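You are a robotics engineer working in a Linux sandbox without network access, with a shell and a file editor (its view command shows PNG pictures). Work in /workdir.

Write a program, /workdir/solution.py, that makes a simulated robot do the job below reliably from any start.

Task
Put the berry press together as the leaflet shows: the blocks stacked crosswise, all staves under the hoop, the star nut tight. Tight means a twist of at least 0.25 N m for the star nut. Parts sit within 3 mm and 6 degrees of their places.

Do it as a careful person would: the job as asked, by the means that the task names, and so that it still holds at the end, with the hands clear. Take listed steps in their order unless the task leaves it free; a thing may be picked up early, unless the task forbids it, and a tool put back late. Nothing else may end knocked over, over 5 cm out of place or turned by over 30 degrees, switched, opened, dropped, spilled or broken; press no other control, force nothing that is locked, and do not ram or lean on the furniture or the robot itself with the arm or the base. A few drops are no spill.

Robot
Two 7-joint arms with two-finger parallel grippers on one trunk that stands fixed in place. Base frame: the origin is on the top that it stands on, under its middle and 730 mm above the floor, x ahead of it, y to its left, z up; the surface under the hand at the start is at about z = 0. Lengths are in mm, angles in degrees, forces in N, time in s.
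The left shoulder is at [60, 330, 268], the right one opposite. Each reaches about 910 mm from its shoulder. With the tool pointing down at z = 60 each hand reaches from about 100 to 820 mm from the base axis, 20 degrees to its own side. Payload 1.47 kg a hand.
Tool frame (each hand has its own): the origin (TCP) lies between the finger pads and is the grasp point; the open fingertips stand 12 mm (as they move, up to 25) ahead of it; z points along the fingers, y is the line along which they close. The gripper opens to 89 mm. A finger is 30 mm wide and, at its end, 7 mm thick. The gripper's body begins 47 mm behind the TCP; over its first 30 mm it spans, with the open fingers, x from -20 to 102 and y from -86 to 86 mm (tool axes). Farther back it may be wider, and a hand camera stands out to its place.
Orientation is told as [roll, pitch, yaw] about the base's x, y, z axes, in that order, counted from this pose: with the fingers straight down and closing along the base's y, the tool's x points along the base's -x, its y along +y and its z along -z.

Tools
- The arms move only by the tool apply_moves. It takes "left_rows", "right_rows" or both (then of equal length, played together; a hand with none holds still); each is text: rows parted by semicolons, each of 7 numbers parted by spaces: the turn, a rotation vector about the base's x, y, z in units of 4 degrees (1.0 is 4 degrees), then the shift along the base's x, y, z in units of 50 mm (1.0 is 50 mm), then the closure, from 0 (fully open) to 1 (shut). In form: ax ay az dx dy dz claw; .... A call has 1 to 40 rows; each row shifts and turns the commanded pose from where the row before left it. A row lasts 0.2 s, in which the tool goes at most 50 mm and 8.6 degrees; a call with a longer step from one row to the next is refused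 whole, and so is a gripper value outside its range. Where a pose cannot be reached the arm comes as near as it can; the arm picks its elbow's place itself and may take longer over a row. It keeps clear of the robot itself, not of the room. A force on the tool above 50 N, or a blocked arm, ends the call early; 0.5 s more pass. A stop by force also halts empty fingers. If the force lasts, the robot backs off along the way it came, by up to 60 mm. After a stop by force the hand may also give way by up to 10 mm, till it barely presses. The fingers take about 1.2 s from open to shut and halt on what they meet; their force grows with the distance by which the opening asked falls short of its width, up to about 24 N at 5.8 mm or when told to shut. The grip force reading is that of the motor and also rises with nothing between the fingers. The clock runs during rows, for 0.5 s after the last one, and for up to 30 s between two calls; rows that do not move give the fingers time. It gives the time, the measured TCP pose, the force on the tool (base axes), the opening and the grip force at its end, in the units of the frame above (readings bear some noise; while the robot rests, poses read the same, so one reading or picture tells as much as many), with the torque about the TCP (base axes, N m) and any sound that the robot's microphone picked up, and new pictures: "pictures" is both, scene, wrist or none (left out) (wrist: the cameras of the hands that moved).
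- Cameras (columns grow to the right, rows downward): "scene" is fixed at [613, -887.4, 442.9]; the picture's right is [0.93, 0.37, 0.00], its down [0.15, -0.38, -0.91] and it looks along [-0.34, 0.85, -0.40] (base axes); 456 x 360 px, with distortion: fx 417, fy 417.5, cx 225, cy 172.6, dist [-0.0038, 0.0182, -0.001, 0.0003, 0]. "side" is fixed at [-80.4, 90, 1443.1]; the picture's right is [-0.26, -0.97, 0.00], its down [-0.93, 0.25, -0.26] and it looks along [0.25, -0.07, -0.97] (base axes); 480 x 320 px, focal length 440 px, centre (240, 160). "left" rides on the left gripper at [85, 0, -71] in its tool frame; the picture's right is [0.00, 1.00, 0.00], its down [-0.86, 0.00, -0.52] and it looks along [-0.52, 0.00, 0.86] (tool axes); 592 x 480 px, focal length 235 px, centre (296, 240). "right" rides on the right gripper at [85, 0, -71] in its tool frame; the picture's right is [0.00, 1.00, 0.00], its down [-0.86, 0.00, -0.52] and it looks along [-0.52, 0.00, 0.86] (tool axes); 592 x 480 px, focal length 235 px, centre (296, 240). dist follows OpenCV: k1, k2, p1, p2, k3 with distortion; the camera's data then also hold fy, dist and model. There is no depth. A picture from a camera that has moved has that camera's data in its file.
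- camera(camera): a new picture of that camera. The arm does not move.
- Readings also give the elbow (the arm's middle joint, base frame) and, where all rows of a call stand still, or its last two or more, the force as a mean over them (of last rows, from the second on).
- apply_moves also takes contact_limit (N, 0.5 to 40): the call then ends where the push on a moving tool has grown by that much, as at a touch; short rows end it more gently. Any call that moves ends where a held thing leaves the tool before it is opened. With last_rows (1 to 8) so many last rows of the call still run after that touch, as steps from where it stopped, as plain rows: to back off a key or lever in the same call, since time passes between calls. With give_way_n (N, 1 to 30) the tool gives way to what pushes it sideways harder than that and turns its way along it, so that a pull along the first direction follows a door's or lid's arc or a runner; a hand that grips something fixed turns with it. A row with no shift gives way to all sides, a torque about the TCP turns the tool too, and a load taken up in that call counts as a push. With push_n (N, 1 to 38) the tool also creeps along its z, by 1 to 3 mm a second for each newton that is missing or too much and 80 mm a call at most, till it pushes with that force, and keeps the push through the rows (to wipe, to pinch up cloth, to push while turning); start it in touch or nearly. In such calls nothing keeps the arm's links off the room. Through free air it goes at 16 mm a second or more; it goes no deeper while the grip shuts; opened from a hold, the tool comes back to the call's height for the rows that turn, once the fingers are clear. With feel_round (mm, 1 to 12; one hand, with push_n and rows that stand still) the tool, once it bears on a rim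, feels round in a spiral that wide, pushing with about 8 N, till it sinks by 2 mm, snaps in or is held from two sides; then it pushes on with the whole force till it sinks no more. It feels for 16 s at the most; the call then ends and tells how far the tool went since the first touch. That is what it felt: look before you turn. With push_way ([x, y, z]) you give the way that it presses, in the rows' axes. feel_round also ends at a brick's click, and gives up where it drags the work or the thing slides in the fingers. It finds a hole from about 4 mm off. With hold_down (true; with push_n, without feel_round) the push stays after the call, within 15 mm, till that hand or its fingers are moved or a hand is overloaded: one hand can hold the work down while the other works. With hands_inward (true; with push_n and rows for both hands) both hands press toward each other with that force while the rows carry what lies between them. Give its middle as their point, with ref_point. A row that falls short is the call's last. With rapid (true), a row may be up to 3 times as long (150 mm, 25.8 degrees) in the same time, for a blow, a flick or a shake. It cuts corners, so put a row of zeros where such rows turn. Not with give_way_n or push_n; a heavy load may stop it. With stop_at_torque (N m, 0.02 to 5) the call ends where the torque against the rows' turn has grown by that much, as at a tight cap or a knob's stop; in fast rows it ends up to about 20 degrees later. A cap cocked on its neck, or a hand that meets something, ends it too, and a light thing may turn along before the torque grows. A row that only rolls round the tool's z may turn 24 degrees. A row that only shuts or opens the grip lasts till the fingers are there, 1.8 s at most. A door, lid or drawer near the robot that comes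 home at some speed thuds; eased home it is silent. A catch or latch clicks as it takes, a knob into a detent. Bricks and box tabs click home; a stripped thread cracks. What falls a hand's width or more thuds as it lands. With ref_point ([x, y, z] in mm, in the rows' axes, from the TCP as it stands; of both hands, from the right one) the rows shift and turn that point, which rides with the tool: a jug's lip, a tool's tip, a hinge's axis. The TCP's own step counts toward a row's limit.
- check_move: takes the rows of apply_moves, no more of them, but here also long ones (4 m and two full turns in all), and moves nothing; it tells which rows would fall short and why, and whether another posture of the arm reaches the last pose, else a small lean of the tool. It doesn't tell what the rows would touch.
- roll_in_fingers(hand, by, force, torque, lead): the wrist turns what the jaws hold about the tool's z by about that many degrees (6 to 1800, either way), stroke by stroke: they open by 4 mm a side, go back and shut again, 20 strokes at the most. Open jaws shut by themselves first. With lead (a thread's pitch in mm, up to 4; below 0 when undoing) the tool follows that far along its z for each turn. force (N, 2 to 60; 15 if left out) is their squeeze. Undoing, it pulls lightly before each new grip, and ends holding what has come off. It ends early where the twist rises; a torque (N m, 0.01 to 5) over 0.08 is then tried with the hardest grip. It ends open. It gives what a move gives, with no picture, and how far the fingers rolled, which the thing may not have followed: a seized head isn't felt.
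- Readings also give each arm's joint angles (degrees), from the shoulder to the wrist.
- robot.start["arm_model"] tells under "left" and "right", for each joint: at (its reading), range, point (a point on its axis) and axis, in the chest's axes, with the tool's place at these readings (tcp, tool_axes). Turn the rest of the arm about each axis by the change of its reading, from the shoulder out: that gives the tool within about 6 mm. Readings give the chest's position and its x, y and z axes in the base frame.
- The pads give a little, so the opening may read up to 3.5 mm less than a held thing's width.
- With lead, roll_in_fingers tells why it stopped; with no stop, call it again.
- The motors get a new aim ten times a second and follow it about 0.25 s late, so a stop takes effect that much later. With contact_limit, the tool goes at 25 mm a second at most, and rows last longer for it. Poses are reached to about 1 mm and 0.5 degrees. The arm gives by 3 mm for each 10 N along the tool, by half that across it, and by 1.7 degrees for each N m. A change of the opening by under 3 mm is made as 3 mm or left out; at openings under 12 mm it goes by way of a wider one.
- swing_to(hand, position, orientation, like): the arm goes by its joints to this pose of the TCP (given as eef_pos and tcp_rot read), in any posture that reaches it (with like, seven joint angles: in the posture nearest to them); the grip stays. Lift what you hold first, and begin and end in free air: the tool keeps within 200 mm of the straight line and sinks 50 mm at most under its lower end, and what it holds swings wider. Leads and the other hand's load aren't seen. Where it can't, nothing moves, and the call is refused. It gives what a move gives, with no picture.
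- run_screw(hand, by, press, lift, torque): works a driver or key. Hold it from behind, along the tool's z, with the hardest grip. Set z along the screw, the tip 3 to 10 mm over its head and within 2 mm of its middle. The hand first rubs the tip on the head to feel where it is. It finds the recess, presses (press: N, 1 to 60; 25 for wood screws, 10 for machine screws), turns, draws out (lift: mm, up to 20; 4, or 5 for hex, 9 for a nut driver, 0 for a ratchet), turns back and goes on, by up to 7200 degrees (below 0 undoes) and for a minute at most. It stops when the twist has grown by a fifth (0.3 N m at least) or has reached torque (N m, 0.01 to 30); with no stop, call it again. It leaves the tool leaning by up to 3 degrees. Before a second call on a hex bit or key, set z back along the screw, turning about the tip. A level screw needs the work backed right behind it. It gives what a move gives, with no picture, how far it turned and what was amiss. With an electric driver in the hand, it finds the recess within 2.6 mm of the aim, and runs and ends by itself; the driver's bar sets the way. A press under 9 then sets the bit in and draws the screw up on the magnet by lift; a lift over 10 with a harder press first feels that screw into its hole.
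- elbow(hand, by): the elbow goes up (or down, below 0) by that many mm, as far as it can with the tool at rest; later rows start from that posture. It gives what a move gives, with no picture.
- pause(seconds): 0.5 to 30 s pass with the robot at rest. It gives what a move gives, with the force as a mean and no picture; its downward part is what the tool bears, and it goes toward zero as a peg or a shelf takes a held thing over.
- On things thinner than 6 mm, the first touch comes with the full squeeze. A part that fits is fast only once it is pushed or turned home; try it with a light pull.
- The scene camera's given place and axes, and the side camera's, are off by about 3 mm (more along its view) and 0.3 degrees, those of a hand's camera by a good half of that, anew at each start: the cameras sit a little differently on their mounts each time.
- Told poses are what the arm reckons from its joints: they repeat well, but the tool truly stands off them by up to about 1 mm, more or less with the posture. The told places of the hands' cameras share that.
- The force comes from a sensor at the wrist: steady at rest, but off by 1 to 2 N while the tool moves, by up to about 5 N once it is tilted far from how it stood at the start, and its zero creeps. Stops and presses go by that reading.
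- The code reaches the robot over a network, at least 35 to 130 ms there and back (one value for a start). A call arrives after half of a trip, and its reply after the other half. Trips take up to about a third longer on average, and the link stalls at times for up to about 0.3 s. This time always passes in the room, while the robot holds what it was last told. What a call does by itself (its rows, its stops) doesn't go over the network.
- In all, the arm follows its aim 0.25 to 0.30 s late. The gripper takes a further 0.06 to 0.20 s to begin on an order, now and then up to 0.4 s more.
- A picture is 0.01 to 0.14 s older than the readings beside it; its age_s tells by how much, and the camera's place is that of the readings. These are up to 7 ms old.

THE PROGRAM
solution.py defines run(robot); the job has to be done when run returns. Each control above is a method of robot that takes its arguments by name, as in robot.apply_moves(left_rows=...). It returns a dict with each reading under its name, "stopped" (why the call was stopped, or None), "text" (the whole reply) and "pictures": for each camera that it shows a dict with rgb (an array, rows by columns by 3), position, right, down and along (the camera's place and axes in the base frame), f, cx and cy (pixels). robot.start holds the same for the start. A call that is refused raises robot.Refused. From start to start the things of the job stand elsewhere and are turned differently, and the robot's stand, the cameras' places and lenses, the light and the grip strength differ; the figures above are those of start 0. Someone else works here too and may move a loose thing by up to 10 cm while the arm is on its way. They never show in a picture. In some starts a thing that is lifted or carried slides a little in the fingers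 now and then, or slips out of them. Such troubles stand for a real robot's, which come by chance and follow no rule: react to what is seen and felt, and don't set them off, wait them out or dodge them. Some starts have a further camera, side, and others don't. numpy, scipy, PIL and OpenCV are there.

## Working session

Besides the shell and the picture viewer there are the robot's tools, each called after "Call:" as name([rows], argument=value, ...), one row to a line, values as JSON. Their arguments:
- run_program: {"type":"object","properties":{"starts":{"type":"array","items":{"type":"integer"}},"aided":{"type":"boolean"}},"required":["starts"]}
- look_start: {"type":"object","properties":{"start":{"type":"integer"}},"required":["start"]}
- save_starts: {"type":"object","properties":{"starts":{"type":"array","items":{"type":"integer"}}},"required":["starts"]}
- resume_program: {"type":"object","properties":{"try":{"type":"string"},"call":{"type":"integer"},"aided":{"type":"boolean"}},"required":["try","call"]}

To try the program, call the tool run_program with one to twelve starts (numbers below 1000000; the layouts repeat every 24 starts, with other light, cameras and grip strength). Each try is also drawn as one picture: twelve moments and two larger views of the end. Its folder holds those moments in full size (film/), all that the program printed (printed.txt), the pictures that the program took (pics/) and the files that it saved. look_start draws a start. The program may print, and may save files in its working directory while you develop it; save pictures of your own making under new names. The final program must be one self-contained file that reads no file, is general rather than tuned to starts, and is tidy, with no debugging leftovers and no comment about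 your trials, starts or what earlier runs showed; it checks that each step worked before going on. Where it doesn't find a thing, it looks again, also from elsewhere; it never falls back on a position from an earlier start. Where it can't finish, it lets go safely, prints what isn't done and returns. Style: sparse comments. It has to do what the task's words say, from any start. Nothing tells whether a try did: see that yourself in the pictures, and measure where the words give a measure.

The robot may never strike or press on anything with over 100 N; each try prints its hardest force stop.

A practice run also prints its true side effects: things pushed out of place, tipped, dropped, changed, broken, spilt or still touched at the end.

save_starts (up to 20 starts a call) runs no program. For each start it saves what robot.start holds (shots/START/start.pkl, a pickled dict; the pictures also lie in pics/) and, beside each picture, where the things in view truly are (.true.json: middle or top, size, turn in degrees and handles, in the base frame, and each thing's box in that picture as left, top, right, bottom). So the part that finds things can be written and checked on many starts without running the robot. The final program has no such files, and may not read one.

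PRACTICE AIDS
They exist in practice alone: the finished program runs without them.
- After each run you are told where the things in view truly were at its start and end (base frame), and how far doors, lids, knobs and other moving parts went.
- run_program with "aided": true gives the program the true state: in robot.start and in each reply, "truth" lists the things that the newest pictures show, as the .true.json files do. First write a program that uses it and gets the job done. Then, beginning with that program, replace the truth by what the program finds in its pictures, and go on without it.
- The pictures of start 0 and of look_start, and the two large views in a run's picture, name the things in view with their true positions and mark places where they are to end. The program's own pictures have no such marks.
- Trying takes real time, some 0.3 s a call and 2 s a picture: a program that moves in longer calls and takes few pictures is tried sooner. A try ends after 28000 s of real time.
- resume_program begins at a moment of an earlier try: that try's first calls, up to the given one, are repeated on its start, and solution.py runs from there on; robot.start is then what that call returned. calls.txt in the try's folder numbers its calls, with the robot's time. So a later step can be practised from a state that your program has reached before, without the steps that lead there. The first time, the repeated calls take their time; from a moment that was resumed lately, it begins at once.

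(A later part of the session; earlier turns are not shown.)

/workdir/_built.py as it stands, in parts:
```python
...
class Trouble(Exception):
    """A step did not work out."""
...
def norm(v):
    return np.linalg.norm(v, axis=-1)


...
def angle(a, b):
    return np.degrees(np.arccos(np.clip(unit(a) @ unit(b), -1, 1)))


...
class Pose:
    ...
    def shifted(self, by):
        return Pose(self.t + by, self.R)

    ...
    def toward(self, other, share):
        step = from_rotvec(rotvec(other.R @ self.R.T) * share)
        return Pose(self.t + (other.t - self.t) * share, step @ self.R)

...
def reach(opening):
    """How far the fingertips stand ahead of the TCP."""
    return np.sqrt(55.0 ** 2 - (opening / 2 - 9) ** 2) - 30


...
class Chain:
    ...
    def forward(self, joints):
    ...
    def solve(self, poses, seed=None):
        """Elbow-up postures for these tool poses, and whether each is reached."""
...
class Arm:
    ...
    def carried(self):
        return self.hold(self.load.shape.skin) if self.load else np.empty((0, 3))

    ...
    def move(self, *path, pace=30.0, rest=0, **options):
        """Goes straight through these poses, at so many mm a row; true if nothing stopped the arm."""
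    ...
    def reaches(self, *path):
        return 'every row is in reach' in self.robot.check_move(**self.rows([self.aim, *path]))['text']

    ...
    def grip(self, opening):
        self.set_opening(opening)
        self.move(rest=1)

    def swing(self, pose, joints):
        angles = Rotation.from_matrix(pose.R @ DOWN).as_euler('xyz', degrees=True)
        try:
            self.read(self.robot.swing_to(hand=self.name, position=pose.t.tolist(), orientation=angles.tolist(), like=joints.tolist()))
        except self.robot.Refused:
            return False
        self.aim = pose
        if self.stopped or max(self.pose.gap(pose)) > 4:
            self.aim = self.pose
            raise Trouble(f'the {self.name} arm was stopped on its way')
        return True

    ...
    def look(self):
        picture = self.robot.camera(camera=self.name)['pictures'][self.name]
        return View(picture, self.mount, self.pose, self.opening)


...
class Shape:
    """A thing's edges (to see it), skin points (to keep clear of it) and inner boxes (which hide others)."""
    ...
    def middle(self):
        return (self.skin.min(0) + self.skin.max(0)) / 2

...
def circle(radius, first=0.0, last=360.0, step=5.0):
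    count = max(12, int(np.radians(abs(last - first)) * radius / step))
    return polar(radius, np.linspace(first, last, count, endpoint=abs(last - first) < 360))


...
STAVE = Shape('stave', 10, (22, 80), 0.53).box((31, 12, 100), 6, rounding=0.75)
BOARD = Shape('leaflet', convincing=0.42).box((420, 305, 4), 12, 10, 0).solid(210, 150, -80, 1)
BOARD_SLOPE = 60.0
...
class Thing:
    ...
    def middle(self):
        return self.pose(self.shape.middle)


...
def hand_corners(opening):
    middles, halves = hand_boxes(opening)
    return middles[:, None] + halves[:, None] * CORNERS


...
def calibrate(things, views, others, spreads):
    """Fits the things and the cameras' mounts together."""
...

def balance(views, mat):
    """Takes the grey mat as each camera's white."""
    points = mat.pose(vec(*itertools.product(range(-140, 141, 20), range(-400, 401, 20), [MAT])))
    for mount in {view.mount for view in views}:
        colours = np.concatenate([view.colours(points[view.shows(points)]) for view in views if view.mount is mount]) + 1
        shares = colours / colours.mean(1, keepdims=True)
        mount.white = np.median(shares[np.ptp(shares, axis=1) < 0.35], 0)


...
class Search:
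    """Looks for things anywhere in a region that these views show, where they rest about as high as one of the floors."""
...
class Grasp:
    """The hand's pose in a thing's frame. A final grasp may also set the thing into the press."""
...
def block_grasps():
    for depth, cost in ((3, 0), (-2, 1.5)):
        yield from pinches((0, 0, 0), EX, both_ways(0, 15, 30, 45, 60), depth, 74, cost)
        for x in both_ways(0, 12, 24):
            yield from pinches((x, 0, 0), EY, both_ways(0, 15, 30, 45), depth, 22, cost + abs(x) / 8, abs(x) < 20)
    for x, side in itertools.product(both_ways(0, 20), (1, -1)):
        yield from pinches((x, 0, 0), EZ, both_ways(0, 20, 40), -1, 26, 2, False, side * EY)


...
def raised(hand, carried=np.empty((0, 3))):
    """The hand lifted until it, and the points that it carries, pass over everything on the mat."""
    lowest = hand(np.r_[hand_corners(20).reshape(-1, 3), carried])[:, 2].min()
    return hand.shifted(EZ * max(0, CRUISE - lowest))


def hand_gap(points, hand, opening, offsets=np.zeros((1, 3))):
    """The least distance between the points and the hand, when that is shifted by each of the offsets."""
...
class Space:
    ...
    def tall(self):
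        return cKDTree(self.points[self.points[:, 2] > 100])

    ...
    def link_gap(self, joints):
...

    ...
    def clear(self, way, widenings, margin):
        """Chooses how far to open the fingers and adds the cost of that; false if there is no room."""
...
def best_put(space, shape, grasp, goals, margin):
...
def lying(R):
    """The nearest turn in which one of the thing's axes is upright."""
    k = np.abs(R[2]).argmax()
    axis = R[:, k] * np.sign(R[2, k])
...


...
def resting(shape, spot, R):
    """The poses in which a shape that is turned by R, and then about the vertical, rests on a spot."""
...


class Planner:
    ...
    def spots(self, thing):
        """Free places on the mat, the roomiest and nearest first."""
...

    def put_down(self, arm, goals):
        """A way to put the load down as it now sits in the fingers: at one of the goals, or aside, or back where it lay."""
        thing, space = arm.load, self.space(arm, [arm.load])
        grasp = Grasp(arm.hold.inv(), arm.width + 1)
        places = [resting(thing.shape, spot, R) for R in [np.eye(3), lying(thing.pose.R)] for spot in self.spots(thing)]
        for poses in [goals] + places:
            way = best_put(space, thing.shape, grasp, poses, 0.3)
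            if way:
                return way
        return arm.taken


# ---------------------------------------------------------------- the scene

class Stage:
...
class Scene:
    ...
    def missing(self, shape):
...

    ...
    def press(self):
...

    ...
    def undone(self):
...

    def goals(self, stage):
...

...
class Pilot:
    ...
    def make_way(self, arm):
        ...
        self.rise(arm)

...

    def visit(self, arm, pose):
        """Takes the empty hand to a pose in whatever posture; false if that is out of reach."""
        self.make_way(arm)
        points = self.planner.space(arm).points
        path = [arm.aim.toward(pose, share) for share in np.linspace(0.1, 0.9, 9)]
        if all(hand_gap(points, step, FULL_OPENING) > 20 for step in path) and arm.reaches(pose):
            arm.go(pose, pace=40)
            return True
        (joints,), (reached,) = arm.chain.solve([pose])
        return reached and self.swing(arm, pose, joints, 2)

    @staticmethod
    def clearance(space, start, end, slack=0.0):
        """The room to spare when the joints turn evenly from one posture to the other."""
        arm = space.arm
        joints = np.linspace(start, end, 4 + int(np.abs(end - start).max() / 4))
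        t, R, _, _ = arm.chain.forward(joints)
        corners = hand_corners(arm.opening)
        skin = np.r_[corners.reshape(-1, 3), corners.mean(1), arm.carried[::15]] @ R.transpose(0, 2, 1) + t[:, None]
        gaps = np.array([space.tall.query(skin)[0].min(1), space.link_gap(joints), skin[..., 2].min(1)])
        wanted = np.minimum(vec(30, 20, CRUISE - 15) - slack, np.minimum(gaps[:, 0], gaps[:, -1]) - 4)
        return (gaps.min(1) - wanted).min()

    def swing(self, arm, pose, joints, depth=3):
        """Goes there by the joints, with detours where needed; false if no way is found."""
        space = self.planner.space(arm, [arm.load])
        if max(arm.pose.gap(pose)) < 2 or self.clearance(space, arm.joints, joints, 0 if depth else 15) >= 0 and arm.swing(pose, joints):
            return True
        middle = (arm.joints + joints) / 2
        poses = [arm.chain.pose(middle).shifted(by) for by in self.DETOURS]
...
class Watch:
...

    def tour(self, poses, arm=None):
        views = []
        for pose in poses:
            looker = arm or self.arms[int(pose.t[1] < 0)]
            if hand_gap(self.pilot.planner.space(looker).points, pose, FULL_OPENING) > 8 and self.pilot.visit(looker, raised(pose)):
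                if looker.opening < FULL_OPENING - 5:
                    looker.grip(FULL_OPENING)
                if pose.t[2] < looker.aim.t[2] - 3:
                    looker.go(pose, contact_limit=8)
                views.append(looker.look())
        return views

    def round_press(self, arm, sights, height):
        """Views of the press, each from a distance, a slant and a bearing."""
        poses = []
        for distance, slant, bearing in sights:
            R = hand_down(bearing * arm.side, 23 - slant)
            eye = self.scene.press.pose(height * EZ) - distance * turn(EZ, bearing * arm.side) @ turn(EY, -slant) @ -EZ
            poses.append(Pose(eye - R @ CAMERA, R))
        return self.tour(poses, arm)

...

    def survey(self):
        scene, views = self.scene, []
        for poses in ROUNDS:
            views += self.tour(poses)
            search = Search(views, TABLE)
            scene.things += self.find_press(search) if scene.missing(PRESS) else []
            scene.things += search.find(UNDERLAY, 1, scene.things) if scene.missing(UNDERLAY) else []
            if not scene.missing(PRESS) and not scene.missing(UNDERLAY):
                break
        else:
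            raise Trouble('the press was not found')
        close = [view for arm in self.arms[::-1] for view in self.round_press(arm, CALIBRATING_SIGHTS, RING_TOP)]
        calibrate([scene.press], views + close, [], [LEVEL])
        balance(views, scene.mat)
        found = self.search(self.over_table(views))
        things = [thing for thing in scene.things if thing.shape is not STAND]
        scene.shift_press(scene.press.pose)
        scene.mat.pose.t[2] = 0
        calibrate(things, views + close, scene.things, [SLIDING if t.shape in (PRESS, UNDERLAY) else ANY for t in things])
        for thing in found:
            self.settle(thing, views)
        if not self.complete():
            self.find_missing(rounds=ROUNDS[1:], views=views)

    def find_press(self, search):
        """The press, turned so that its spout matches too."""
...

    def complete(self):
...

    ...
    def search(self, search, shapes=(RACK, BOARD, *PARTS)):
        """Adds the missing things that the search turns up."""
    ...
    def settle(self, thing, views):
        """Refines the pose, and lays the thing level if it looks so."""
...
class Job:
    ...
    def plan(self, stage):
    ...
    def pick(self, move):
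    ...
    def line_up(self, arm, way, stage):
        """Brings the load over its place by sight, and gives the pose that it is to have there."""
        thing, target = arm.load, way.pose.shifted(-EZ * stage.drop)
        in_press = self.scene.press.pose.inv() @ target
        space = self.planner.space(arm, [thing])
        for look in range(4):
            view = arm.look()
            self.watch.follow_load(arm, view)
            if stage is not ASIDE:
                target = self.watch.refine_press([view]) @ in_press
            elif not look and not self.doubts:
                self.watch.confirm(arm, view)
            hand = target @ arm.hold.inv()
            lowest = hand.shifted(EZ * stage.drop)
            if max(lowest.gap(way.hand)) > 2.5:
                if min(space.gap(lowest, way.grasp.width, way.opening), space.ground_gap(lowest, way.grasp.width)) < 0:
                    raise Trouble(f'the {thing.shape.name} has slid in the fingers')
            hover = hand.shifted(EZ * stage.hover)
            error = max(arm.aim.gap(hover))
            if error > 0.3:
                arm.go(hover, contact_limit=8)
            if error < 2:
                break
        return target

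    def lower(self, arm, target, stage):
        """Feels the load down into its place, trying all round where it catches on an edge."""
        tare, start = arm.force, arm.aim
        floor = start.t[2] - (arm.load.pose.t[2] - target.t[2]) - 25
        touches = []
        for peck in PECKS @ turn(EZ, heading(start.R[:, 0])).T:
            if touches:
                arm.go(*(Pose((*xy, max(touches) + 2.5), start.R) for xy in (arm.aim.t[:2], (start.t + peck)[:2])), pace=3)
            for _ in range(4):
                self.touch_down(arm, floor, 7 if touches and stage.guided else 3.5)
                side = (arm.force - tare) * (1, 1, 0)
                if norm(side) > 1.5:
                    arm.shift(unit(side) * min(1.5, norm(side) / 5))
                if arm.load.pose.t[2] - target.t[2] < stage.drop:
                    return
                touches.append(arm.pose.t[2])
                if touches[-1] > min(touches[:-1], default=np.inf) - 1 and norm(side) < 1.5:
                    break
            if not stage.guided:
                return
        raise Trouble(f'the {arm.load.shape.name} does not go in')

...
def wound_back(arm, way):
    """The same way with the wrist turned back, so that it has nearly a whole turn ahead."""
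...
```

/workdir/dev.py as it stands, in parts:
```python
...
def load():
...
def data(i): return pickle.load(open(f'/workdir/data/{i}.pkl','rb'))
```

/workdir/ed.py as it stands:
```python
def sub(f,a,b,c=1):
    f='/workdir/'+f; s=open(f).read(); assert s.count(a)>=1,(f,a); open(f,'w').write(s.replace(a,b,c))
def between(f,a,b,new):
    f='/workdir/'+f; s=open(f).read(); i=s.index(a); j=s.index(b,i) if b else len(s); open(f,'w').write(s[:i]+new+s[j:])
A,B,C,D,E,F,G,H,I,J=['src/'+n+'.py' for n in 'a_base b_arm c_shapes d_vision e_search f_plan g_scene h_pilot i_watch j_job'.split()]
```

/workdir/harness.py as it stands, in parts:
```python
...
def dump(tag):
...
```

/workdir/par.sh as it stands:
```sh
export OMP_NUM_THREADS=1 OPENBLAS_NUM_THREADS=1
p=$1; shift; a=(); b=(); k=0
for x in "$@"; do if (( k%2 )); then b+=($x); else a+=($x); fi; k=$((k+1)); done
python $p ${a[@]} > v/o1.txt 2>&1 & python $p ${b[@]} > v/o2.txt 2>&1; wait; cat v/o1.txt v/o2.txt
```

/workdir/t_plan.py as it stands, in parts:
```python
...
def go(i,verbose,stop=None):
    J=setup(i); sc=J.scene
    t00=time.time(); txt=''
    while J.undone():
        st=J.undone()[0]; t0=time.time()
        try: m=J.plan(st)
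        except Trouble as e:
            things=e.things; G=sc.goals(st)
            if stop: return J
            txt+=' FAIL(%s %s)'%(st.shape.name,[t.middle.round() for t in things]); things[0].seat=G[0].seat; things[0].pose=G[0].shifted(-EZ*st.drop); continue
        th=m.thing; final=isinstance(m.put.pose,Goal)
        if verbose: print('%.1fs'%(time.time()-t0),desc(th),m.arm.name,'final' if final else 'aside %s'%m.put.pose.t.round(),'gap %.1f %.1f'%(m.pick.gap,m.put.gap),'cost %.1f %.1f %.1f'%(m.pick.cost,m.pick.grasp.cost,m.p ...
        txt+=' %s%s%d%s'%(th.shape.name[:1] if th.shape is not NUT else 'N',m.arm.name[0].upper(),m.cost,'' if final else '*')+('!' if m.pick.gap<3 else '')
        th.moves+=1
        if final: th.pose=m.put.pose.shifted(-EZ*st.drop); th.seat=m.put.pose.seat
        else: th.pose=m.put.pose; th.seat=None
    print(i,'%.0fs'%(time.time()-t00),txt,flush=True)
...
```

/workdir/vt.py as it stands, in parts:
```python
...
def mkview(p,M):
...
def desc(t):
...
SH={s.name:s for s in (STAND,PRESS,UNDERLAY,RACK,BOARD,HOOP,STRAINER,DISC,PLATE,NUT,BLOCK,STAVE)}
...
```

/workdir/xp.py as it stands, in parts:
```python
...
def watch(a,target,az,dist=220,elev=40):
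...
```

```bash
cd /workdir && cp -r src /tmp/src_ctx6 && cat > /tmp/e1.py <<'EOF'
import sys; sys.path.insert(0,'/workdir')
from ed import *
sub(C,"BOARD = Shape('leaflet', convincing=0.42).box((420, 305, 4), 12, 10, 0)","BOARD = Shape('leaflet', convincing=0.42).box((420, 305, 4), 12, 5, 0)")
between(H,"    def visit(self","    def swing(self",'''    def visit(self, arm, pose):
        """Takes the empty hand to a pose in whatever posture; false if that is out of reach."""
        self.make_way(arm)
        points = self.planner.space(arm).points
        path = [arm.aim.toward(pose, share) for share in np.linspace(0.1, 0.9, 9)]
        if all(hand_gap(points, step, FULL_OPENING) > 20 for step in path) and arm.reaches(pose):
            if not arm.move(pose, pace=40):
                raise Trouble(f'the {arm.name} hand was stopped on its way')
            if max(arm.pose.gap(pose)) < 2:
                return True
        (joints,), (reached,) = arm.chain.solve([pose])
        return reached and self.swing(arm, pose, joints, 2)

    @staticmethod
    def clearance(space, start, end, slack=0.0):
        """The room to spare when the joints turn evenly from one posture to the other; less is asked near the ends."""
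        arm = space.arm
        joints = np.linspace(start, end, 4 + int(np.abs(end - start).max() / 4))
        t, R, _, _ = arm.chain.forward(joints)
        skin = np.r_[hand_corners(arm.opening).reshape(-1, 3), arm.carried[::15]] @ R.transpose(0, 2, 1) + t[:, None]
        room = space.tall.query(skin, distance_upper_bound=80)[0].min(1)
        for k in np.flatnonzero(room < 80):
            room[k] = min(room[k], hand_gap(space.tall.data, Pose(t[k], R[k]), arm.opening))
        gaps = np.array([np.minimum(room, 30), space.link_gap(joints), skin[..., 2].min(1)])
        travel = norm(skin[:, None] - skin[[0, -1]]).max(2)
        near_ends = (gaps[:, None, [0, -1]] - 4 + travel / 12).min(2)
        return (gaps - np.minimum(near_ends, vec(28, 20, CRUISE - 15)[:, None] - slack)).min()

''')
between(I,"    def tour(self","    def round_press(",'''    def tour(self, poses, arm=None):
        """Views from these poses, or from higher up where there is no room."""
        views = []
        for pose in poses:
            looker = arm or self.arms[int(pose.t[1] < 0)]
            points = self.pilot.planner.space(looker).points
            lifted = (pose.shifted(lift * EZ) for lift in (0, 30, 60, 90))
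            pose = next((pose for pose in lifted if hand_gap(points, pose, FULL_OPENING) > 20), None)
            if pose and self.pilot.visit(looker, raised(pose)):
                if looker.opening < FULL_OPENING - 5:
                    looker.grip(FULL_OPENING)
                if pose.t[2] < looker.aim.t[2] - 3:
                    looker.move(pose, contact_limit=8)
                views.append(looker.look())
        return views

''')
between(I,"    def survey(self","        balance(views",'''    def survey(self):
        """Finds the press, calibrates the cameras on it, and finds the tall leaflet before going near it."""
        scene, views = self.scene, []
        outer = [pose for pose in ROUNDS[0] if pose(CAMERA)[0] > 450]
        for poses in ROUNDS:
            views += self.tour([pose for pose in poses if pose(CAMERA)[0] < 450])
            scene.things += self.find_press(Search(views, TABLE))
            if not scene.missing(PRESS):
                break
        else:
            raise Trouble('the press was not found')
        close = [view for arm in self.arms[::-1] for view in self.round_press(arm, CALIBRATING_SIGHTS, RING_TOP)]
        calibrate([scene.press], views + close, [], [LEVEL])
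        self.search(Search(views, TABLE), [BOARD])
        for poses in [outer] + ROUNDS[1:]:
            views += self.tour(poses)
            self.search(Search(views, TABLE), [UNDERLAY])
            if not scene.missing(UNDERLAY):
                break
        else:
            raise Trouble('the mat was not found')
''')
sub(I,"        for thing in found:\n            self.settle(thing, views)\n        if not self.complete():","        for thing in found:\n            self.settle(thing, views)\n        if not self.complete():")
between(F,"    def put_down(self",None,'''    def put_down(self, arm, goals):
        """A way to put the load down as it now sits in the fingers: at one of the goals, or aside, or back where it lay."""
        thing, space, taken = arm.load, self.space(arm, [arm.load]), arm.taken
        grasp, hanging = Grasp(arm.hold.inv(), arm.width + 1), taken.hand @ arm.hold
        places = [resting(thing.shape, spot + lift * EZ, R) for R, lift in ((np.eye(3), 0), (lying(hanging.R), 0), (hanging.R, 6))
                  for spot in self.spots(thing)]
        for poses in [goals] + places:
            way = best_put(space, thing.shape, grasp, poses, 0.3)
            if way:
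                return way
        way = Way(hanging, grasp, 0)
        way.opening, way.top, way.joints = taken.opening, taken.top, taken.joints
        return way
''')
sub(F,"depth, 22, cost + abs(x) / 8, abs(x) < 20)","depth, 22, cost + (x / 9) ** 2, abs(x) < 20)")
sub(J,'''            if error > 0.3:
                arm.go(hover, contact_limit=8)
            if error < 2:
                break
        return target
''','''            if error > 0.3 and not arm.move(hover, contact_limit=8):
                if stage is ASIDE and arm.pose.gap(hover)[0] < 15:
                    break
                self.doubts.append([self.scene.press if stage is not ASIDE else thing])
                raise Trouble(f'the {thing.shape.name} has met something too early')
            if error < 2:
                break
        return target
''')
sub(J,"        raise Trouble(f'the {arm.load.shape.name} does not go in')","        self.doubts.append([self.scene.press])\n        raise Trouble(f'the {arm.load.shape.name} does not go in')")
EOF
python /tmp/e1.py; sed -i 's/J.undone()/sc.undone()/g' t_plan.py; python - <<'EOF'
import pickle
d=pickle.load(open('/workdir/data/9.pkl','rb'))
print(len(d),[(p.get('tag'),p['hand'][0],[round(x) for x in p['position']]) for p in d])
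EOF
```

```text
30 [('survey', 'l', [240, 130, 329]), ('survey', 'r', [240, -131, 329]), ('survey', 'l', [239, 270, 329]), ('survey', 'r', [240, -270, 330]), ('survey', 'l', [240, 411, 329]), ('survey', 'r', [239, -410, 328]), ('survey', 'l', [400, 410, 330]), ('survey', 'r', [401, -410, 329]), ('survey', 'l', [399, 270, 328]), ('survey', 'r', [399, -270, 329]), ('survey', 'l', [400, 130, 328]), ('survey', 'r', [399, -130, 329]), ('survey', 'l', [519, 131, 329]), ('survey', 'r', [520, -131, 329]), ('survey', 'l', [520, 270, 329]), ('survey', 'r', [519, -270, 329]), ('survey', 'l', [519, 410, 329]), ('survey', 'r', [519, -410, 329]), ('press', 'l', [289, 77, 379]), ('press', 'l', [274, 88, 264]), ('press', 'l', [224, 191, 237]), ('press', 'l', [326, 142, 250]), ('press', 'l', [327, 77, 262]), ('press', 'l', [290, 188, 350]), ('press', 'r', [290, 77, 379]), ('press', 'r', [274, 86, 264]), ('press', 'r', [222, 192, 238]), ('press', 'r', [328, 140, 251]), ('press', 'r', [327, 76, 261]), ('press', 'r', [290, 186, 349])]
```

```bash
cd /workdir && ls data | tr '\n' ' ' && cat > t_survey.py <<'EOF'
from vt import *
import sys
class FakeRobot:
    def __init__(s,i): s.start=pickle.load(open(f'shots/{i%24}/start.pkl','rb'))
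def go(i):
    J=Job(FakeRobot(i)); M={a.name:a.mount for a in J.arms}; D=dev.data(i); V=[mkview(p,M) for p in D]; notes=[]
    def tour(poses,arm=None):
        if arm: return [v for v in V if v.tag=='press' and v.mount is arm.mount]
        out=[]
        for p in poses:
            v=min(V,key=lambda v:norm(v.told.t-p(CAMERA)))
            if norm(v.told.t-p(CAMERA))<10: out.append(v)
        if poses and poses[0](CAMERA)[0]>500: notes.append('board before outer: %d'%len(J.scene.all(BOARD)))
        return out
    J.watch.tour=tour; J.watch.find_missing=lambda *a,**k:notes.append('MISSING %s'%[(s.name,J.scene.missing(s)) for s in (RACK,BOARD,*PARTS) if J.scene.missing(s)])
    t0=time.time(); J.watch.survey(); sc=J.scene
    print(i,'%.0fs'%(time.time()-t0),notes,'mat',(sc.mat.pose.t-sc.press.pose.t).round(1),'%.2f'%sc.mat.score,'board',[(b.pose.t.round(),round(b.score,2)) for b in sc.all(BOARD)],'min score %.2f'%min(t.score for t in sc.parts),flush=True)
    pickle.dump(([(t.shape.name,t.pose.t,t.pose.R,t.score,t.level) for t in sc.things],{h:M[h].error for h in M}),open(f'data/scene{i}.pkl','wb'))
for i in sys.argv[1:]: go(int(i))
EOF
time bash par.sh t_survey.py $(seq 0 23)
```

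```text
0.pkl 1.pkl 10.pkl 11.pkl 12.pkl 13.pkl 14.pkl 15.pkl 16.pkl 17.pkl 18.pkl 19.pkl 2.pkl 20.pkl 21.pkl 22.pkl 23.pkl 3.pkl 4.pkl 5.pkl 6.pkl 7.pkl 8.pkl 9.pkl found0.pkl found1.pkl found10.pkl found11.pkl found12.pkl found13.pkl found14.pkl found15.pkl found16.pkl found17.pkl found18.pkl found19.pkl found2.pkl found20.pkl found21.pkl found22.pkl found23.pkl found3.pkl found4.pkl found5.pkl found6.pkl found7.pkl found8.pkl found9.pkl 0 37s ['board before outer: 1'] mat [ 5.5  1.  -8. ] 0.73 board [(array([ 672., -105.,  136.]), np.float64(0.77))] min score 0.46
2 36s ['board before outer: 1'] mat [ 5.2  0.4 -8.1] 0.67 board [(array([ 674., -123.,  136.]), np.float64(0.78))] min score 0.49
4 36s ['board before outer: 1'] mat [ 5.1  0.3 -8. ] 0.66 board [(array([640., -38., 136.]), np.float64(0.76))] min score 0.46
6 35s ['board before outer: 1'] mat [ 5.3 -0.5 -8. ] 0.68 board [(array([675.,  48., 136.]), np.float64(0.76))] min score 0.42
8 37s ['board before outer: 1'] mat [ 5.3 -0.1 -8. ] 0.74 board [(array([671., -27., 136.]), np.float64(0.87))] min score 0.45
10 37s ['board before outer: 1'] mat [ 5.2 -0.3 -8.1] 0.82 board [(array([626.,  19., 136.]), np.float64(0.81))] min score 0.46
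12 37s ['board before outer: 1'] mat [ 5.2  0.3 -8. ] 0.69 board [(array([671., -74., 135.]), np.float64(0.81))] min score 0.47
14 36s ['board before outer: 1'] mat [ 5.   0.  -8.1] 0.71 board [(array([672., -85., 133.]), np.float64(0.47))] min score 0.49
16 40s ['board before outer: 1'] mat [ 5.1  0.1 -8.1] 0.79 board [(array([665., -36., 136.]), np.float64(0.79))] min score 0.47
18 35s ['board before outer: 1'] mat [ 5.2 -0.6 -8.1] 0.83 board [(array([ 657., -118.,  136.]), np.float64(0.74))] min score 0.50
20 37s ['board before outer: 1'] mat [ 5.5 -0.  -8. ] 0.72 board [(array([654., -47., 136.]), np.float64(0.83))] min score 0.55
22 36s ['board before outer: 1'] mat [ 5.4 -0.1 -8. ] 0.80 board [(array([656., -68., 136.]), np.float64(0.72))] min score 0.39
1 36s ['board before outer: 1'] mat [ 5.1 -0.4 -8.1] 0.78 board [(array([ 661., -123.,  136.]), np.float64(0.85))] min score 0.45
3 40s ['board before outer: 1'] mat [ 5.2  0.1 -8. ] 0.82 board [(array([667., -30., 135.]), np.float64(0.8))] min score 0.45
5 36s ['board before outer: 1'] mat [ 5.3  0.4 -8. ] 0.78 board [(array([ 659., -129.,  136.]), np.float64(0.76))] min score 0.45
7 35s ['board before outer: 1'] mat [ 5.1  0.3 -8.1] 0.71 board [(array([ 669., -110.,  136.]), np.float64(0.74))] min score 0.48
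9 36s ['board before outer: 1'] mat [ 5.2 -0.2 -8. ] 0.72 board [(array([590.,  13., 136.]), np.float64(0.77))] min score 0.44
11 37s ['board before outer: 1'] mat [ 5.2  0.2 -8.1] 0.74 board [(array([665., -97., 136.]), np.float64(0.74))] min score 0.45
13 40s ['board before outer: 1'] mat [ 5.2 -0.4 -8.1] 0.78 board [(array([ 653., -116.,  135.]), np.float64(0.85))] min score 0.46
15 36s ['board before outer: 1'] mat [ 5.2 -0.2 -8.1] 0.74 board [(array([643., -17., 136.]), np.float64(0.76))] min score 0.56
17 38s ['board before outer: 1'] mat [ 5.4  0.8 -8. ] 0.63 board [(array([664., -11., 135.]), np.float64(0.69))] min score 0.37
19 33s ['board before outer: 1'] mat [ 5.1 -0.1 -8.2] 0.73 board [(array([660.,  58., 137.]), np.float64(0.79))] min score 0.43
21 36s ['board before outer: 1'] mat [ 5.1  0.2 -8. ] 0.72 board [(array([666.,   2., 136.]), np.float64(0.89))] min score 0.49
23 35s ['board before outer: 1'] mat [ 5.1 -0.5 -8.1] 0.78 board [(array([616.,  98., 136.]), np.float64(0.81))] min score 0.47
real	7m19.306s
user	14m14.212s
sys	0m2.501s
```

```bash
cd /workdir && python - <<'EOF'
from ed import *
sub(I,"        balance(views, scene.mat)\n","        for board in scene.all(BOARD):\n            fit(board, views, spans=(12, 10, 8, 6, 4, 3, 2, 2))\n        balance(views, scene.mat)\n")
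EOF
python t_survey.py 14 &
cat > t_plan.py <<'EOF'
from vt import *
import sys,types
class FakeRobot:
    def __init__(s,i): s.start=pickle.load(open(f'shots/{i}/start.pkl','rb'))
def setup(i):
    L,E=pickle.load(open(f'/workdir/data/scene{i}.pkl','rb')); K=[]
    for n,t,R,s,lv in L:
        K.append(Thing(SH[n],Pose(t,R),s)); K[-1].level=lv
    J=Job(FakeRobot(i)); J.scene.things=K
    return J
CNT=collections.Counter()
def fswing(a,pose,joints):
    CNT['swing']+=1; a.pose=a.aim=pose; a.joints=joints; return True
def fgo(a,*path,**k):
    for p in path:
        a.joints=a.chain.solve([p],a.joints)[0][0]; a.pose=a.aim=p
Arm.swing=fswing; Arm.go=fgo
def fly(J,m):
    a=m.arm; s=''
    try:
        a.opening=m.pick.opening; J.pilot.fly(a,m.pick.top,m.pick.joints)
    except Trouble as e: s+='[NOWAY pick %s]'%e; fswing(a,m.pick.top,m.pick.joints)
    a.load,a.hold,a.opening=m.thing,m.pick.grasp.pose.inv(),m.pick.grasp.width
    w=wound_back(a,m.put) if m.thing.shape is NUT and isinstance(m.put.pose,Goal) else m.put
    try: J.pilot.fly(a,w.top,w.joints)
    except Trouble as e: s+='[NOWAY put %s]'%e; fswing(a,w.top,w.joints)
    a.load=None; a.opening=m.put.opening
    return s
def go(i,verbose,stop=None):
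    J=setup(i); sc=J.scene; CNT.clear()
    for a in J.arms: fswing(a,a.home,a.home_joints)
    t00=time.time(); txt=''; n=0; tf=0
    while sc.undone():
        st=sc.undone()[0]; t0=time.time()
        try: m=J.plan(st)
        except Trouble as e:
            things=e.things; G=sc.goals(st)
            if stop: return J
            txt+=' FAIL(%s %s)'%(st.shape.name,[t.middle.round() for t in things]); things[0].seat=G[0].seat; things[0].pose=G[0].shifted(-EZ*st.drop); continue
        th=m.thing; final=isinstance(m.put.pose,Goal); n+=1
        if verbose: print('%.1fs'%(time.time()-t0),desc(th),m.arm.name,'final' if final else 'aside %s'%m.put.pose.t.round(),'gap %.1f %.1f'%(m.pick.gap,m.put.gap),'cost %.1f %.1f %.1f'%(m.pick.cost,m.pick.grasp.cost,m.put.cost),'w',m.pick.grasp.width,'op',m.pick.opening,m.put.opening,'tilt %d %d'%(angle(m.pick.hand.R[:,2],-EZ),angle(m.put.hand.R[:,2],-EZ)))
        t1=time.time()
        txt+=' %s%s%d%s'%(th.shape.name[:2] if th.shape is not NUT else 'N',m.arm.name[0].upper(),m.cost,'' if final else '*')+('!' if m.pick.gap<3 else '')+fly(J,m); tf+=time.time()-t1
        th.moves+=1
        if final: th.pose=m.put.pose.shifted(-EZ*st.drop); th.seat=m.put.pose.seat
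        else: th.pose=m.put.pose; th.seat=None
    print(i,'%.0fs (fly %.0f) moves %d swings %d'%(time.time()-t00,tf,n,CNT['swing']),txt,flush=True)
if __name__=='__main__':
    for i in sys.argv[1:]: go(int(i),len(sys.argv)==2)
EOF
python t_plan.py 8; wait
```

```text
14 38s ['board before outer: 1'] mat [ 5.   0.  -8.1] 0.71 board [(array([675., -84., 132.]), np.float64(0.6))] min score 0.49
0.1s strainer    [336.4 209.1   8. ] yaw   -0.0 tilt   0.0 sc 0.85 left final gap 30.0 5.7 cost 3.7 0.0 3.7 w 21 op 43 33 tilt 29 29
8.4s half plate  [326.7 409.1   7.8] yaw   45.0 tilt   0.0 sc 0.77 left aside [307. 233.   8.] gap 3.1 30.0 cost 19.3 0.0 7.2 w 48.3 op 70.3 60.3 tilt 0 0
0.4s half plate  [307.3 232.7   7.9] yaw   30.0 tilt   0.0 sc 0.77 left final gap 30.0 5.6 cost 2.0 3.0 2.8 w 48.3 op 70.3 60.3 tilt 12 12
2.9s block       [ 53.9 123.5  12.7] yaw  -13.6 tilt   0.0 sc 0.81 left final gap 10.6 7.7 cost 11.5 0.0 2.2 w 74 op 89.0 86 tilt 15 14
0.5s block       [185.1 367.6  21. ] yaw  139.3 tilt   0.0 sc 0.79 left final gap 16.2 5.5 cost 10.8 0.0 5.2 w 74 op 89.0 86 tilt 30 30
4.5s block       [145.   62.3  10.9] yaw   68.9 tilt  90.0 sc 0.81 right aside [225. 195.  19.] gap 11.0 14.4 cost 1.2 2.0 0.8 w 26 op 48 38 tilt 0 0
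0.7s block       [224.6 194.9  18.9] yaw   68.9 tilt  90.0 sc 0.81 left aside [225. 195.  21.] gap 9.0 26.9 cost 5.6 1.5 11.0 w 74 op 89.0 86 tilt 29 60
0.2s block       [224.6 194.9  20.9] yaw  120.0 tilt   0.0 sc 0.81 right final gap 13.2 13.5 cost 1.0 0.0 0.8 w 74 op 89.0 86 tilt 0 0
1.9s block       [ 171.9 -299.5   18.6] yaw   55.7 tilt  12.3 sc 0.73 right aside [225. 195.  21.] gap 4.5 24.3 cost 22.7 1.8 5.6 w 22 op 44 34 tilt 39 45
0.7s block       [224.6 194.9  20.9] yaw    0.0 tilt   0.0 sc 0.73 right final gap 10.0 13.5 cost 1.6 0.0 0.9 w 74 op 89.0 86 tilt 0 0
0.1s thrust disc [ 381.  -137.6    7.7] yaw    0.0 tilt   0.0 sc 0.91 right final gap 11.5 7.5 cost 0.7 0.0 0.6 w 58 op 80 70 tilt 0 0
0.1s stave       [543.6 385.3  49.9] yaw   44.4 tilt   0.0 sc 0.76 left final gap 30.0 11.6 cost 0.3 0.0 0.5 w 12 op 34 24 tilt 0 0
0.1s stave       [ 470.5 -242.2   58. ] yaw   89.6 tilt   0.0 sc 0.71 right final gap 30.0 11.6 cost 0.6 0.0 0.5 w 12 op 34 24 tilt 0 0
0.1s stave       [ 532.3 -160.7   50. ] yaw  -59.1 tilt   0.0 sc 0.72 right final gap 30.0 6.5 cost 0.7 0.0 0.6 w 12 op 34 24 tilt 0 0
0.0s stave       [483.9   2.8  57.8] yaw  143.6 tilt 180.0 sc 0.73 left final gap 18.1 6.6 cost 0.4 0.0 0.6 w 12 op 34 24 tilt 0 0
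0.0s stave       [469.7  62.7  57.9] yaw  -59.4 tilt 180.0 sc 0.72 left final gap 11.6 11.6 cost 0.5 0.0 0.6 w 12 op 34 24 tilt 0 0
0.1s stave       [541.8 294.2  49.9] yaw  165.0 tilt   0.0 sc 0.70 left final gap 30.0 6.6 cost 0.1 0.0 0.7 w 12 op 34 24 tilt 0 0
0.1s stave       [ 470.7 -350.3   58. ] yaw  -90.1 tilt 180.0 sc 0.71 right final gap 24.4 11.6 cost 0.5 0.0 0.7 w 12 op 34 24 tilt 0 0
0.1s stave       [ 519.7 -397.3   49.9] yaw   72.8 tilt   0.0 sc 0.68 right final gap 30.0 6.6 cost 0.5 0.0 0.8 w 12 op 34 24 tilt 0 0
0.0s stave       [398.2 429.7  57.9] yaw -169.5 tilt 180.0 sc 0.67 left final gap 30.0 6.6 cost 0.2 0.0 0.8 w 12 op 34 24 tilt 0 0
0.3s stave       [543.1 -38.5  10.2] yaw   90.3 tilt  95.5 sc 0.73 left aside [365. 205.  58.] gap 8.3 30.0 cost 6.4 4.0 9.1 w 31 op 53 43 tilt 24 60
0.0s stave       [364.6 205.2  57.8] yaw    0.0 tilt   0.0 sc 0.73 left final gap 30.0 6.5 cost 0.4 0.0 0.8 w 12 op 34 24 tilt 0 0
0.8s hoop        [ 331.5 -316.7    8.2] yaw   -0.0 tilt   0.0 sc 0.92 right final gap 16.7 2.4 cost 0.7 0.0 10.8 w 23 op 45 35 tilt 0 0
0.0s star nut    [ 282.9 -165.2    8.2] yaw   34.0 tilt   0.0 sc 0.45 left final gap 30.0 30.0 cost 0.8 0.0 0.6 w 44 op 66 56 tilt 0 0
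8 56s (fly 1) moves 24 swings 63  stL7 haL26* haL7 FAIL(half plate [array([420., 338.,  16.])]) blL13 blL15 blR4* blL18* blR1 blR30* blR2 thR1 stL0 stR1 stR1 stL0 stL1 stL0 stR1 stR1 stL1 stL19* stL1 hoR11 NL1
```

```bash
cd /workdir && cat > t_top.py <<'EOF'
from t_plan import *
def top(J,f='v/top.png',c=None,r=None):
    s=1.0 if c is None else 450/r; c=vec(340,0) if c is None else np.array(c,float)
    W,Hh=(1200,900) if r is None else (900,900)
    im=np.full((Hh,W,3),255,np.uint8)
    P=np.concatenate([t.skin for t in J.scene.things]); P=P[np.argsort(P[:,2])]
    col=cv2.applyColorMap(np.clip(P[:,2]*2,0,255).astype(np.uint8)[:,None],cv2.COLORMAP_JET)[:,0]
    for p,k in zip(P,col):
        cv2.circle(im,(int(W/2-(p[1]-c[1])*s),int(Hh/2-(p[0]-c[0])*s)),max(1,int(s)),tuple(int(x) for x in k),-1)
    cv2.imwrite(f,im)
if __name__=='__main__':
    J=go(int(sys.argv[1]),False,True); top(J)
    for t in J.scene.parts:
        if not t.seat and t.shape is J.scene.undone()[0].shape: print(desc(t))
EOF
python t_top.py 8
```

```text
half plate  [446.  337.7   7.8] yaw   89.4 tilt   0.0 sc 0.80
```

View /workdir/v/top.png

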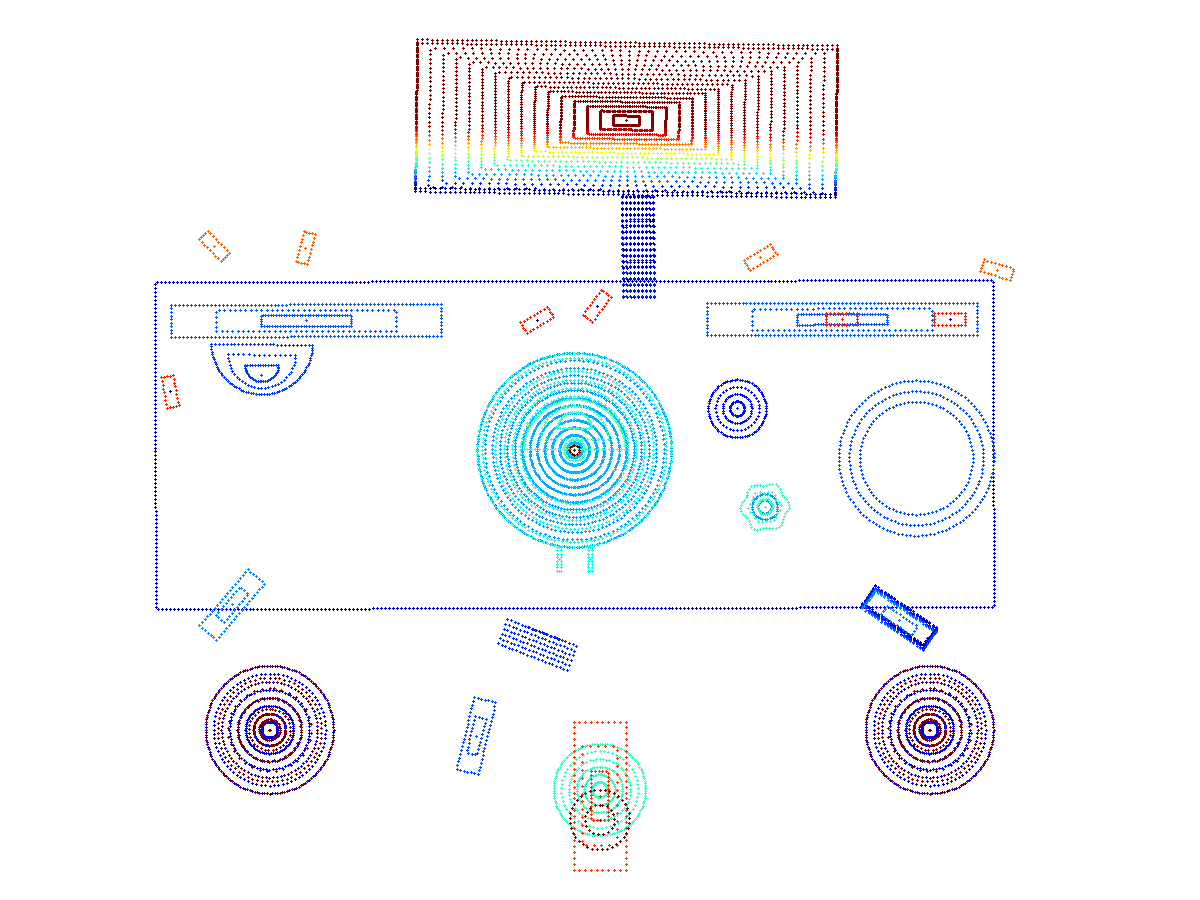

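```bash
cd /workdir && time timeout 570 bash par.sh t_plan.py 0 1 2 3 4 5 6 7 9 10 11 12 13 14 15 16 17 18 19 20 21 22 23
```

```text
0 22s (fly 1) moves 24 swings 64  stL7 haL7 haL10 blR8 blL13 blR19* blR2 blR15* blR1 thR1 stL1 stR1 stR0 stR1 stR1 stL0 stL1 stL1 stL17* stL1 stR35*! stL1 hoR11 NL2
2 15s (fly 2) moves 26 swings 72  stL7 haL9 haR18 blR4 blL13* blR6 blR18* blR2 blR21* blR2 thL3 stL1 stL2 stL1 stL0 stR0 stL1 stL1 stL18* stL2 stR16* stR1 stR41* stL1 hoR12 NR0
4 158s (fly 1) moves 24 swings 66  stL7 haR9 haL14 blL8 blR10 blR26* blR1 blR18* blR2 thR1 stL1 stR0 stR1 stR0 stR1 stL1 stR1 stR1 stL72*! stL1 stL17* stL0 hoR11 NL2
6 18s (fly 1) moves 28 swings 77  stL7 haR6 haL9 blR15 blL20 blR6* blL16* blR1 blR21* blR2 thR1 stR0 stR1 stL1 stL1 stR1 stR15* stR1 stL15* stL1 stR16* stR1 stL15* stL1 stL18* stL1 hoR11 NL1
9 16s (fly 2) moves 25 swings 61  stR7 haL11 haL35 blL12 blR21* blR7 blL26* blL14 blL24* blL11 thR1 stR1 stL1 stL0 stL1 stL1 stL1 stL1 stL1 stL15* stR1 stR15* stL24 hoL11 NL1
11 13s (fly 1) moves 23 swings 64  stL7 haR9 haL14 blL6 blR10 blL11 blR11* blR1 thR1 stL1 stR0 stR0 stL1 stL1 stL1 stL1 stR0 stR37* stL1 stL18* stL1 hoR11 NL1
13 25s (fly 2) moves 25 swings 69  stL7 haL13 haL14 blR10 blR16* blR15 blL7* blR1 blR14* blR2 thR1 stL0 stL1 stL2 stL1 stL1 stL1 stR0 stR17* stL9 stL9* stR1 stL9 hoR11 NL1
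15 14s (fly 1) moves 25 swings 63  stL7 haR8 haR35 blR7 blL9 blR23 blR13* blR3 thR1 stL1 stL1 stR1 stL0 stL1 stR0 stR1 stR15* stR1 stR16* stR1 stL16* stL1 hoR11 NR13* NL2
17 17s (fly 1) moves 25 swings 70  stL7 haL9 haR14 blL8 blL17 blR8* blL16* blR1 blR35* blR2 thL8 stR0 stL1 stL1 stL1 stL1 stL1 stR1 stR13 stL14* stL1 stR20* stL1 hoR11 NL2
19 13s (fly 1) moves 24 swings 63  stL7 haR8 haL22 blL6 blL9 blL26 blL22* blL12 thR1 stL1 stL0 stR1 stR1 stR1 stL1 stL1 stL17* stL1 stR15* stL1 stL15* stL1 hoR11 NL1
21 57s (fly 1) moves 26 swings 73  stL7 haR8 haL17 blL12 blR12* blL5 blR24* blR1 blL49*! blL15* blR5 thR1 stL1 stR1 stL1 stL1 stR0 stR1 stL0 stL1 stR14* stL1 stL25* stL1 hoR11 NL1
23 13s (fly 3) moves 25 swings 68  stR7 haL10 haL14* haR11 blR6 blR15 blL33* blL9 blR37* blR5 thR1 stL0 stL1 stL1 stL2 stR1 stR1 stL1 stL1 stR17* stR2 stR14* stR1 hoL11 NL1
1 9s (fly 1) moves 23 swings 64  stR6 haL9 haR10 blL6 blR9 blL11 blL12 thR1 stR0 stL0 stL0 stR1 stR1 stR1 stR1 stR14* stL1 stL16* stL1 stR20* stL8 hoR11 NL4
3 16s (fly 1) moves 27 swings 72  stL7 haL8 haR9 blL8 blR11* blR18* blL5 blL29* blR2 blR21* blR2 thR1 stL1 stL1 stL3 stR0 stR1 stR0 stR1 stL1 stR19 stL18* stL15* stL1 hoR11 NR14* NR1
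5 8s (fly 1) moves 23 swings 63  stL7 haL9 haL13 blR6 blR9 blL15 blL12* blR2 thR1 stL1 stR0 stR0 stR1 stR1 stR1 stL1 stR1 stR14* stL1 stR35* stL1 hoR11 NL2
7 13s (fly 1) moves 24 swings 63  stL7 haL8 haR9 blR7 blR9 blR9* blR1 blL6* blR1 thR1 stL1 stR0 stL1 stL1 stR1 stR1 stR3 stR1 stR20* stL1 stL18* stL1 hoR11 NL1
10 38s (fly 3) moves 26 swings 78  stR7 haL11 FAIL(half plate [array([232., 358.,  16.])]) blL9* blR18* blR6 blR14* blR6 blR5* blR2 blL20* blR6 thL1 stR1 stL1 stL1 stR1 stL1 stL1 stL1 stR0 stR17* stL1 stR17* stL21 hoL11 NL1
12 13s (fly 1) moves 23 swings 57  stL7 haL9 haR9 blR6 blL8 blL13 blL5* blR1 thR1 stR1 stR0 stL0 stL1 stL1 stR1 stR1 stR1 stL1 stL6* stL15* stL1 hoR11 NL1
14 14s (fly 1) moves 25 swings 65  stL7 haL9 haR10 blR6 blL10 blR11* blR1 blL26* blR6 thR0 stR0 stR1 stR0 stL1 stL0 stL1 stL1 stL17* stL1 stL15* stL1 stR10* stL1 hoR11 NL2
16 18s (fly 2) moves 27 swings 80  stL7 haR12 haL38 blL8 blR15 blL11* blL19* blR1 blL14* blL13 thR1 stL1 stR1 stR1 stL1 stL1 stR1 stL22* stL1 stR14* stL1 stL18* stL1 stR26* stL1 hoR11 NL1
18 18s (fly 2) moves 26 swings 78  stL7 haR9 haL10 blR13 blL11* blR23* blR6 blL9* blR2 blR18* blR2 thR1 stR0 stL1 stR1 stL1 stR1 stL1 stR7 stR1 stR18* stL1 stR16* stL1 hoR11 NL1
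20 9s (fly 1) moves 23 swings 60  stL7 haL8 haR9 blR6 blL13 blL13 blR32* blL5 thR1 stL1 stR1 stR3 stR1 stR1 stL2 stL0 stL1 stR12* stL1 stR1 hoR11 NR7* NR2
22 45s (fly 3) moves 28 swings 79  stL7 haR9 haL9 blL6 blL11 blL20* blR3 stR9* blR41*! blL16* blL1 thR1 stL0 stR0 stR0 stL1 stR1 stL1 stL12* stL1 stL21* stR1 stR18* stR1 stL17* stL1 hoR11 NL1
real	6m22.852s
user	9m29.941s
sys	0m10.513s
```

```bash
cd /workdir && python t_top.py 10
```

```text
half plate  [256.8 352.    7.9] yaw   76.1 tilt   0.0 sc 0.82
```

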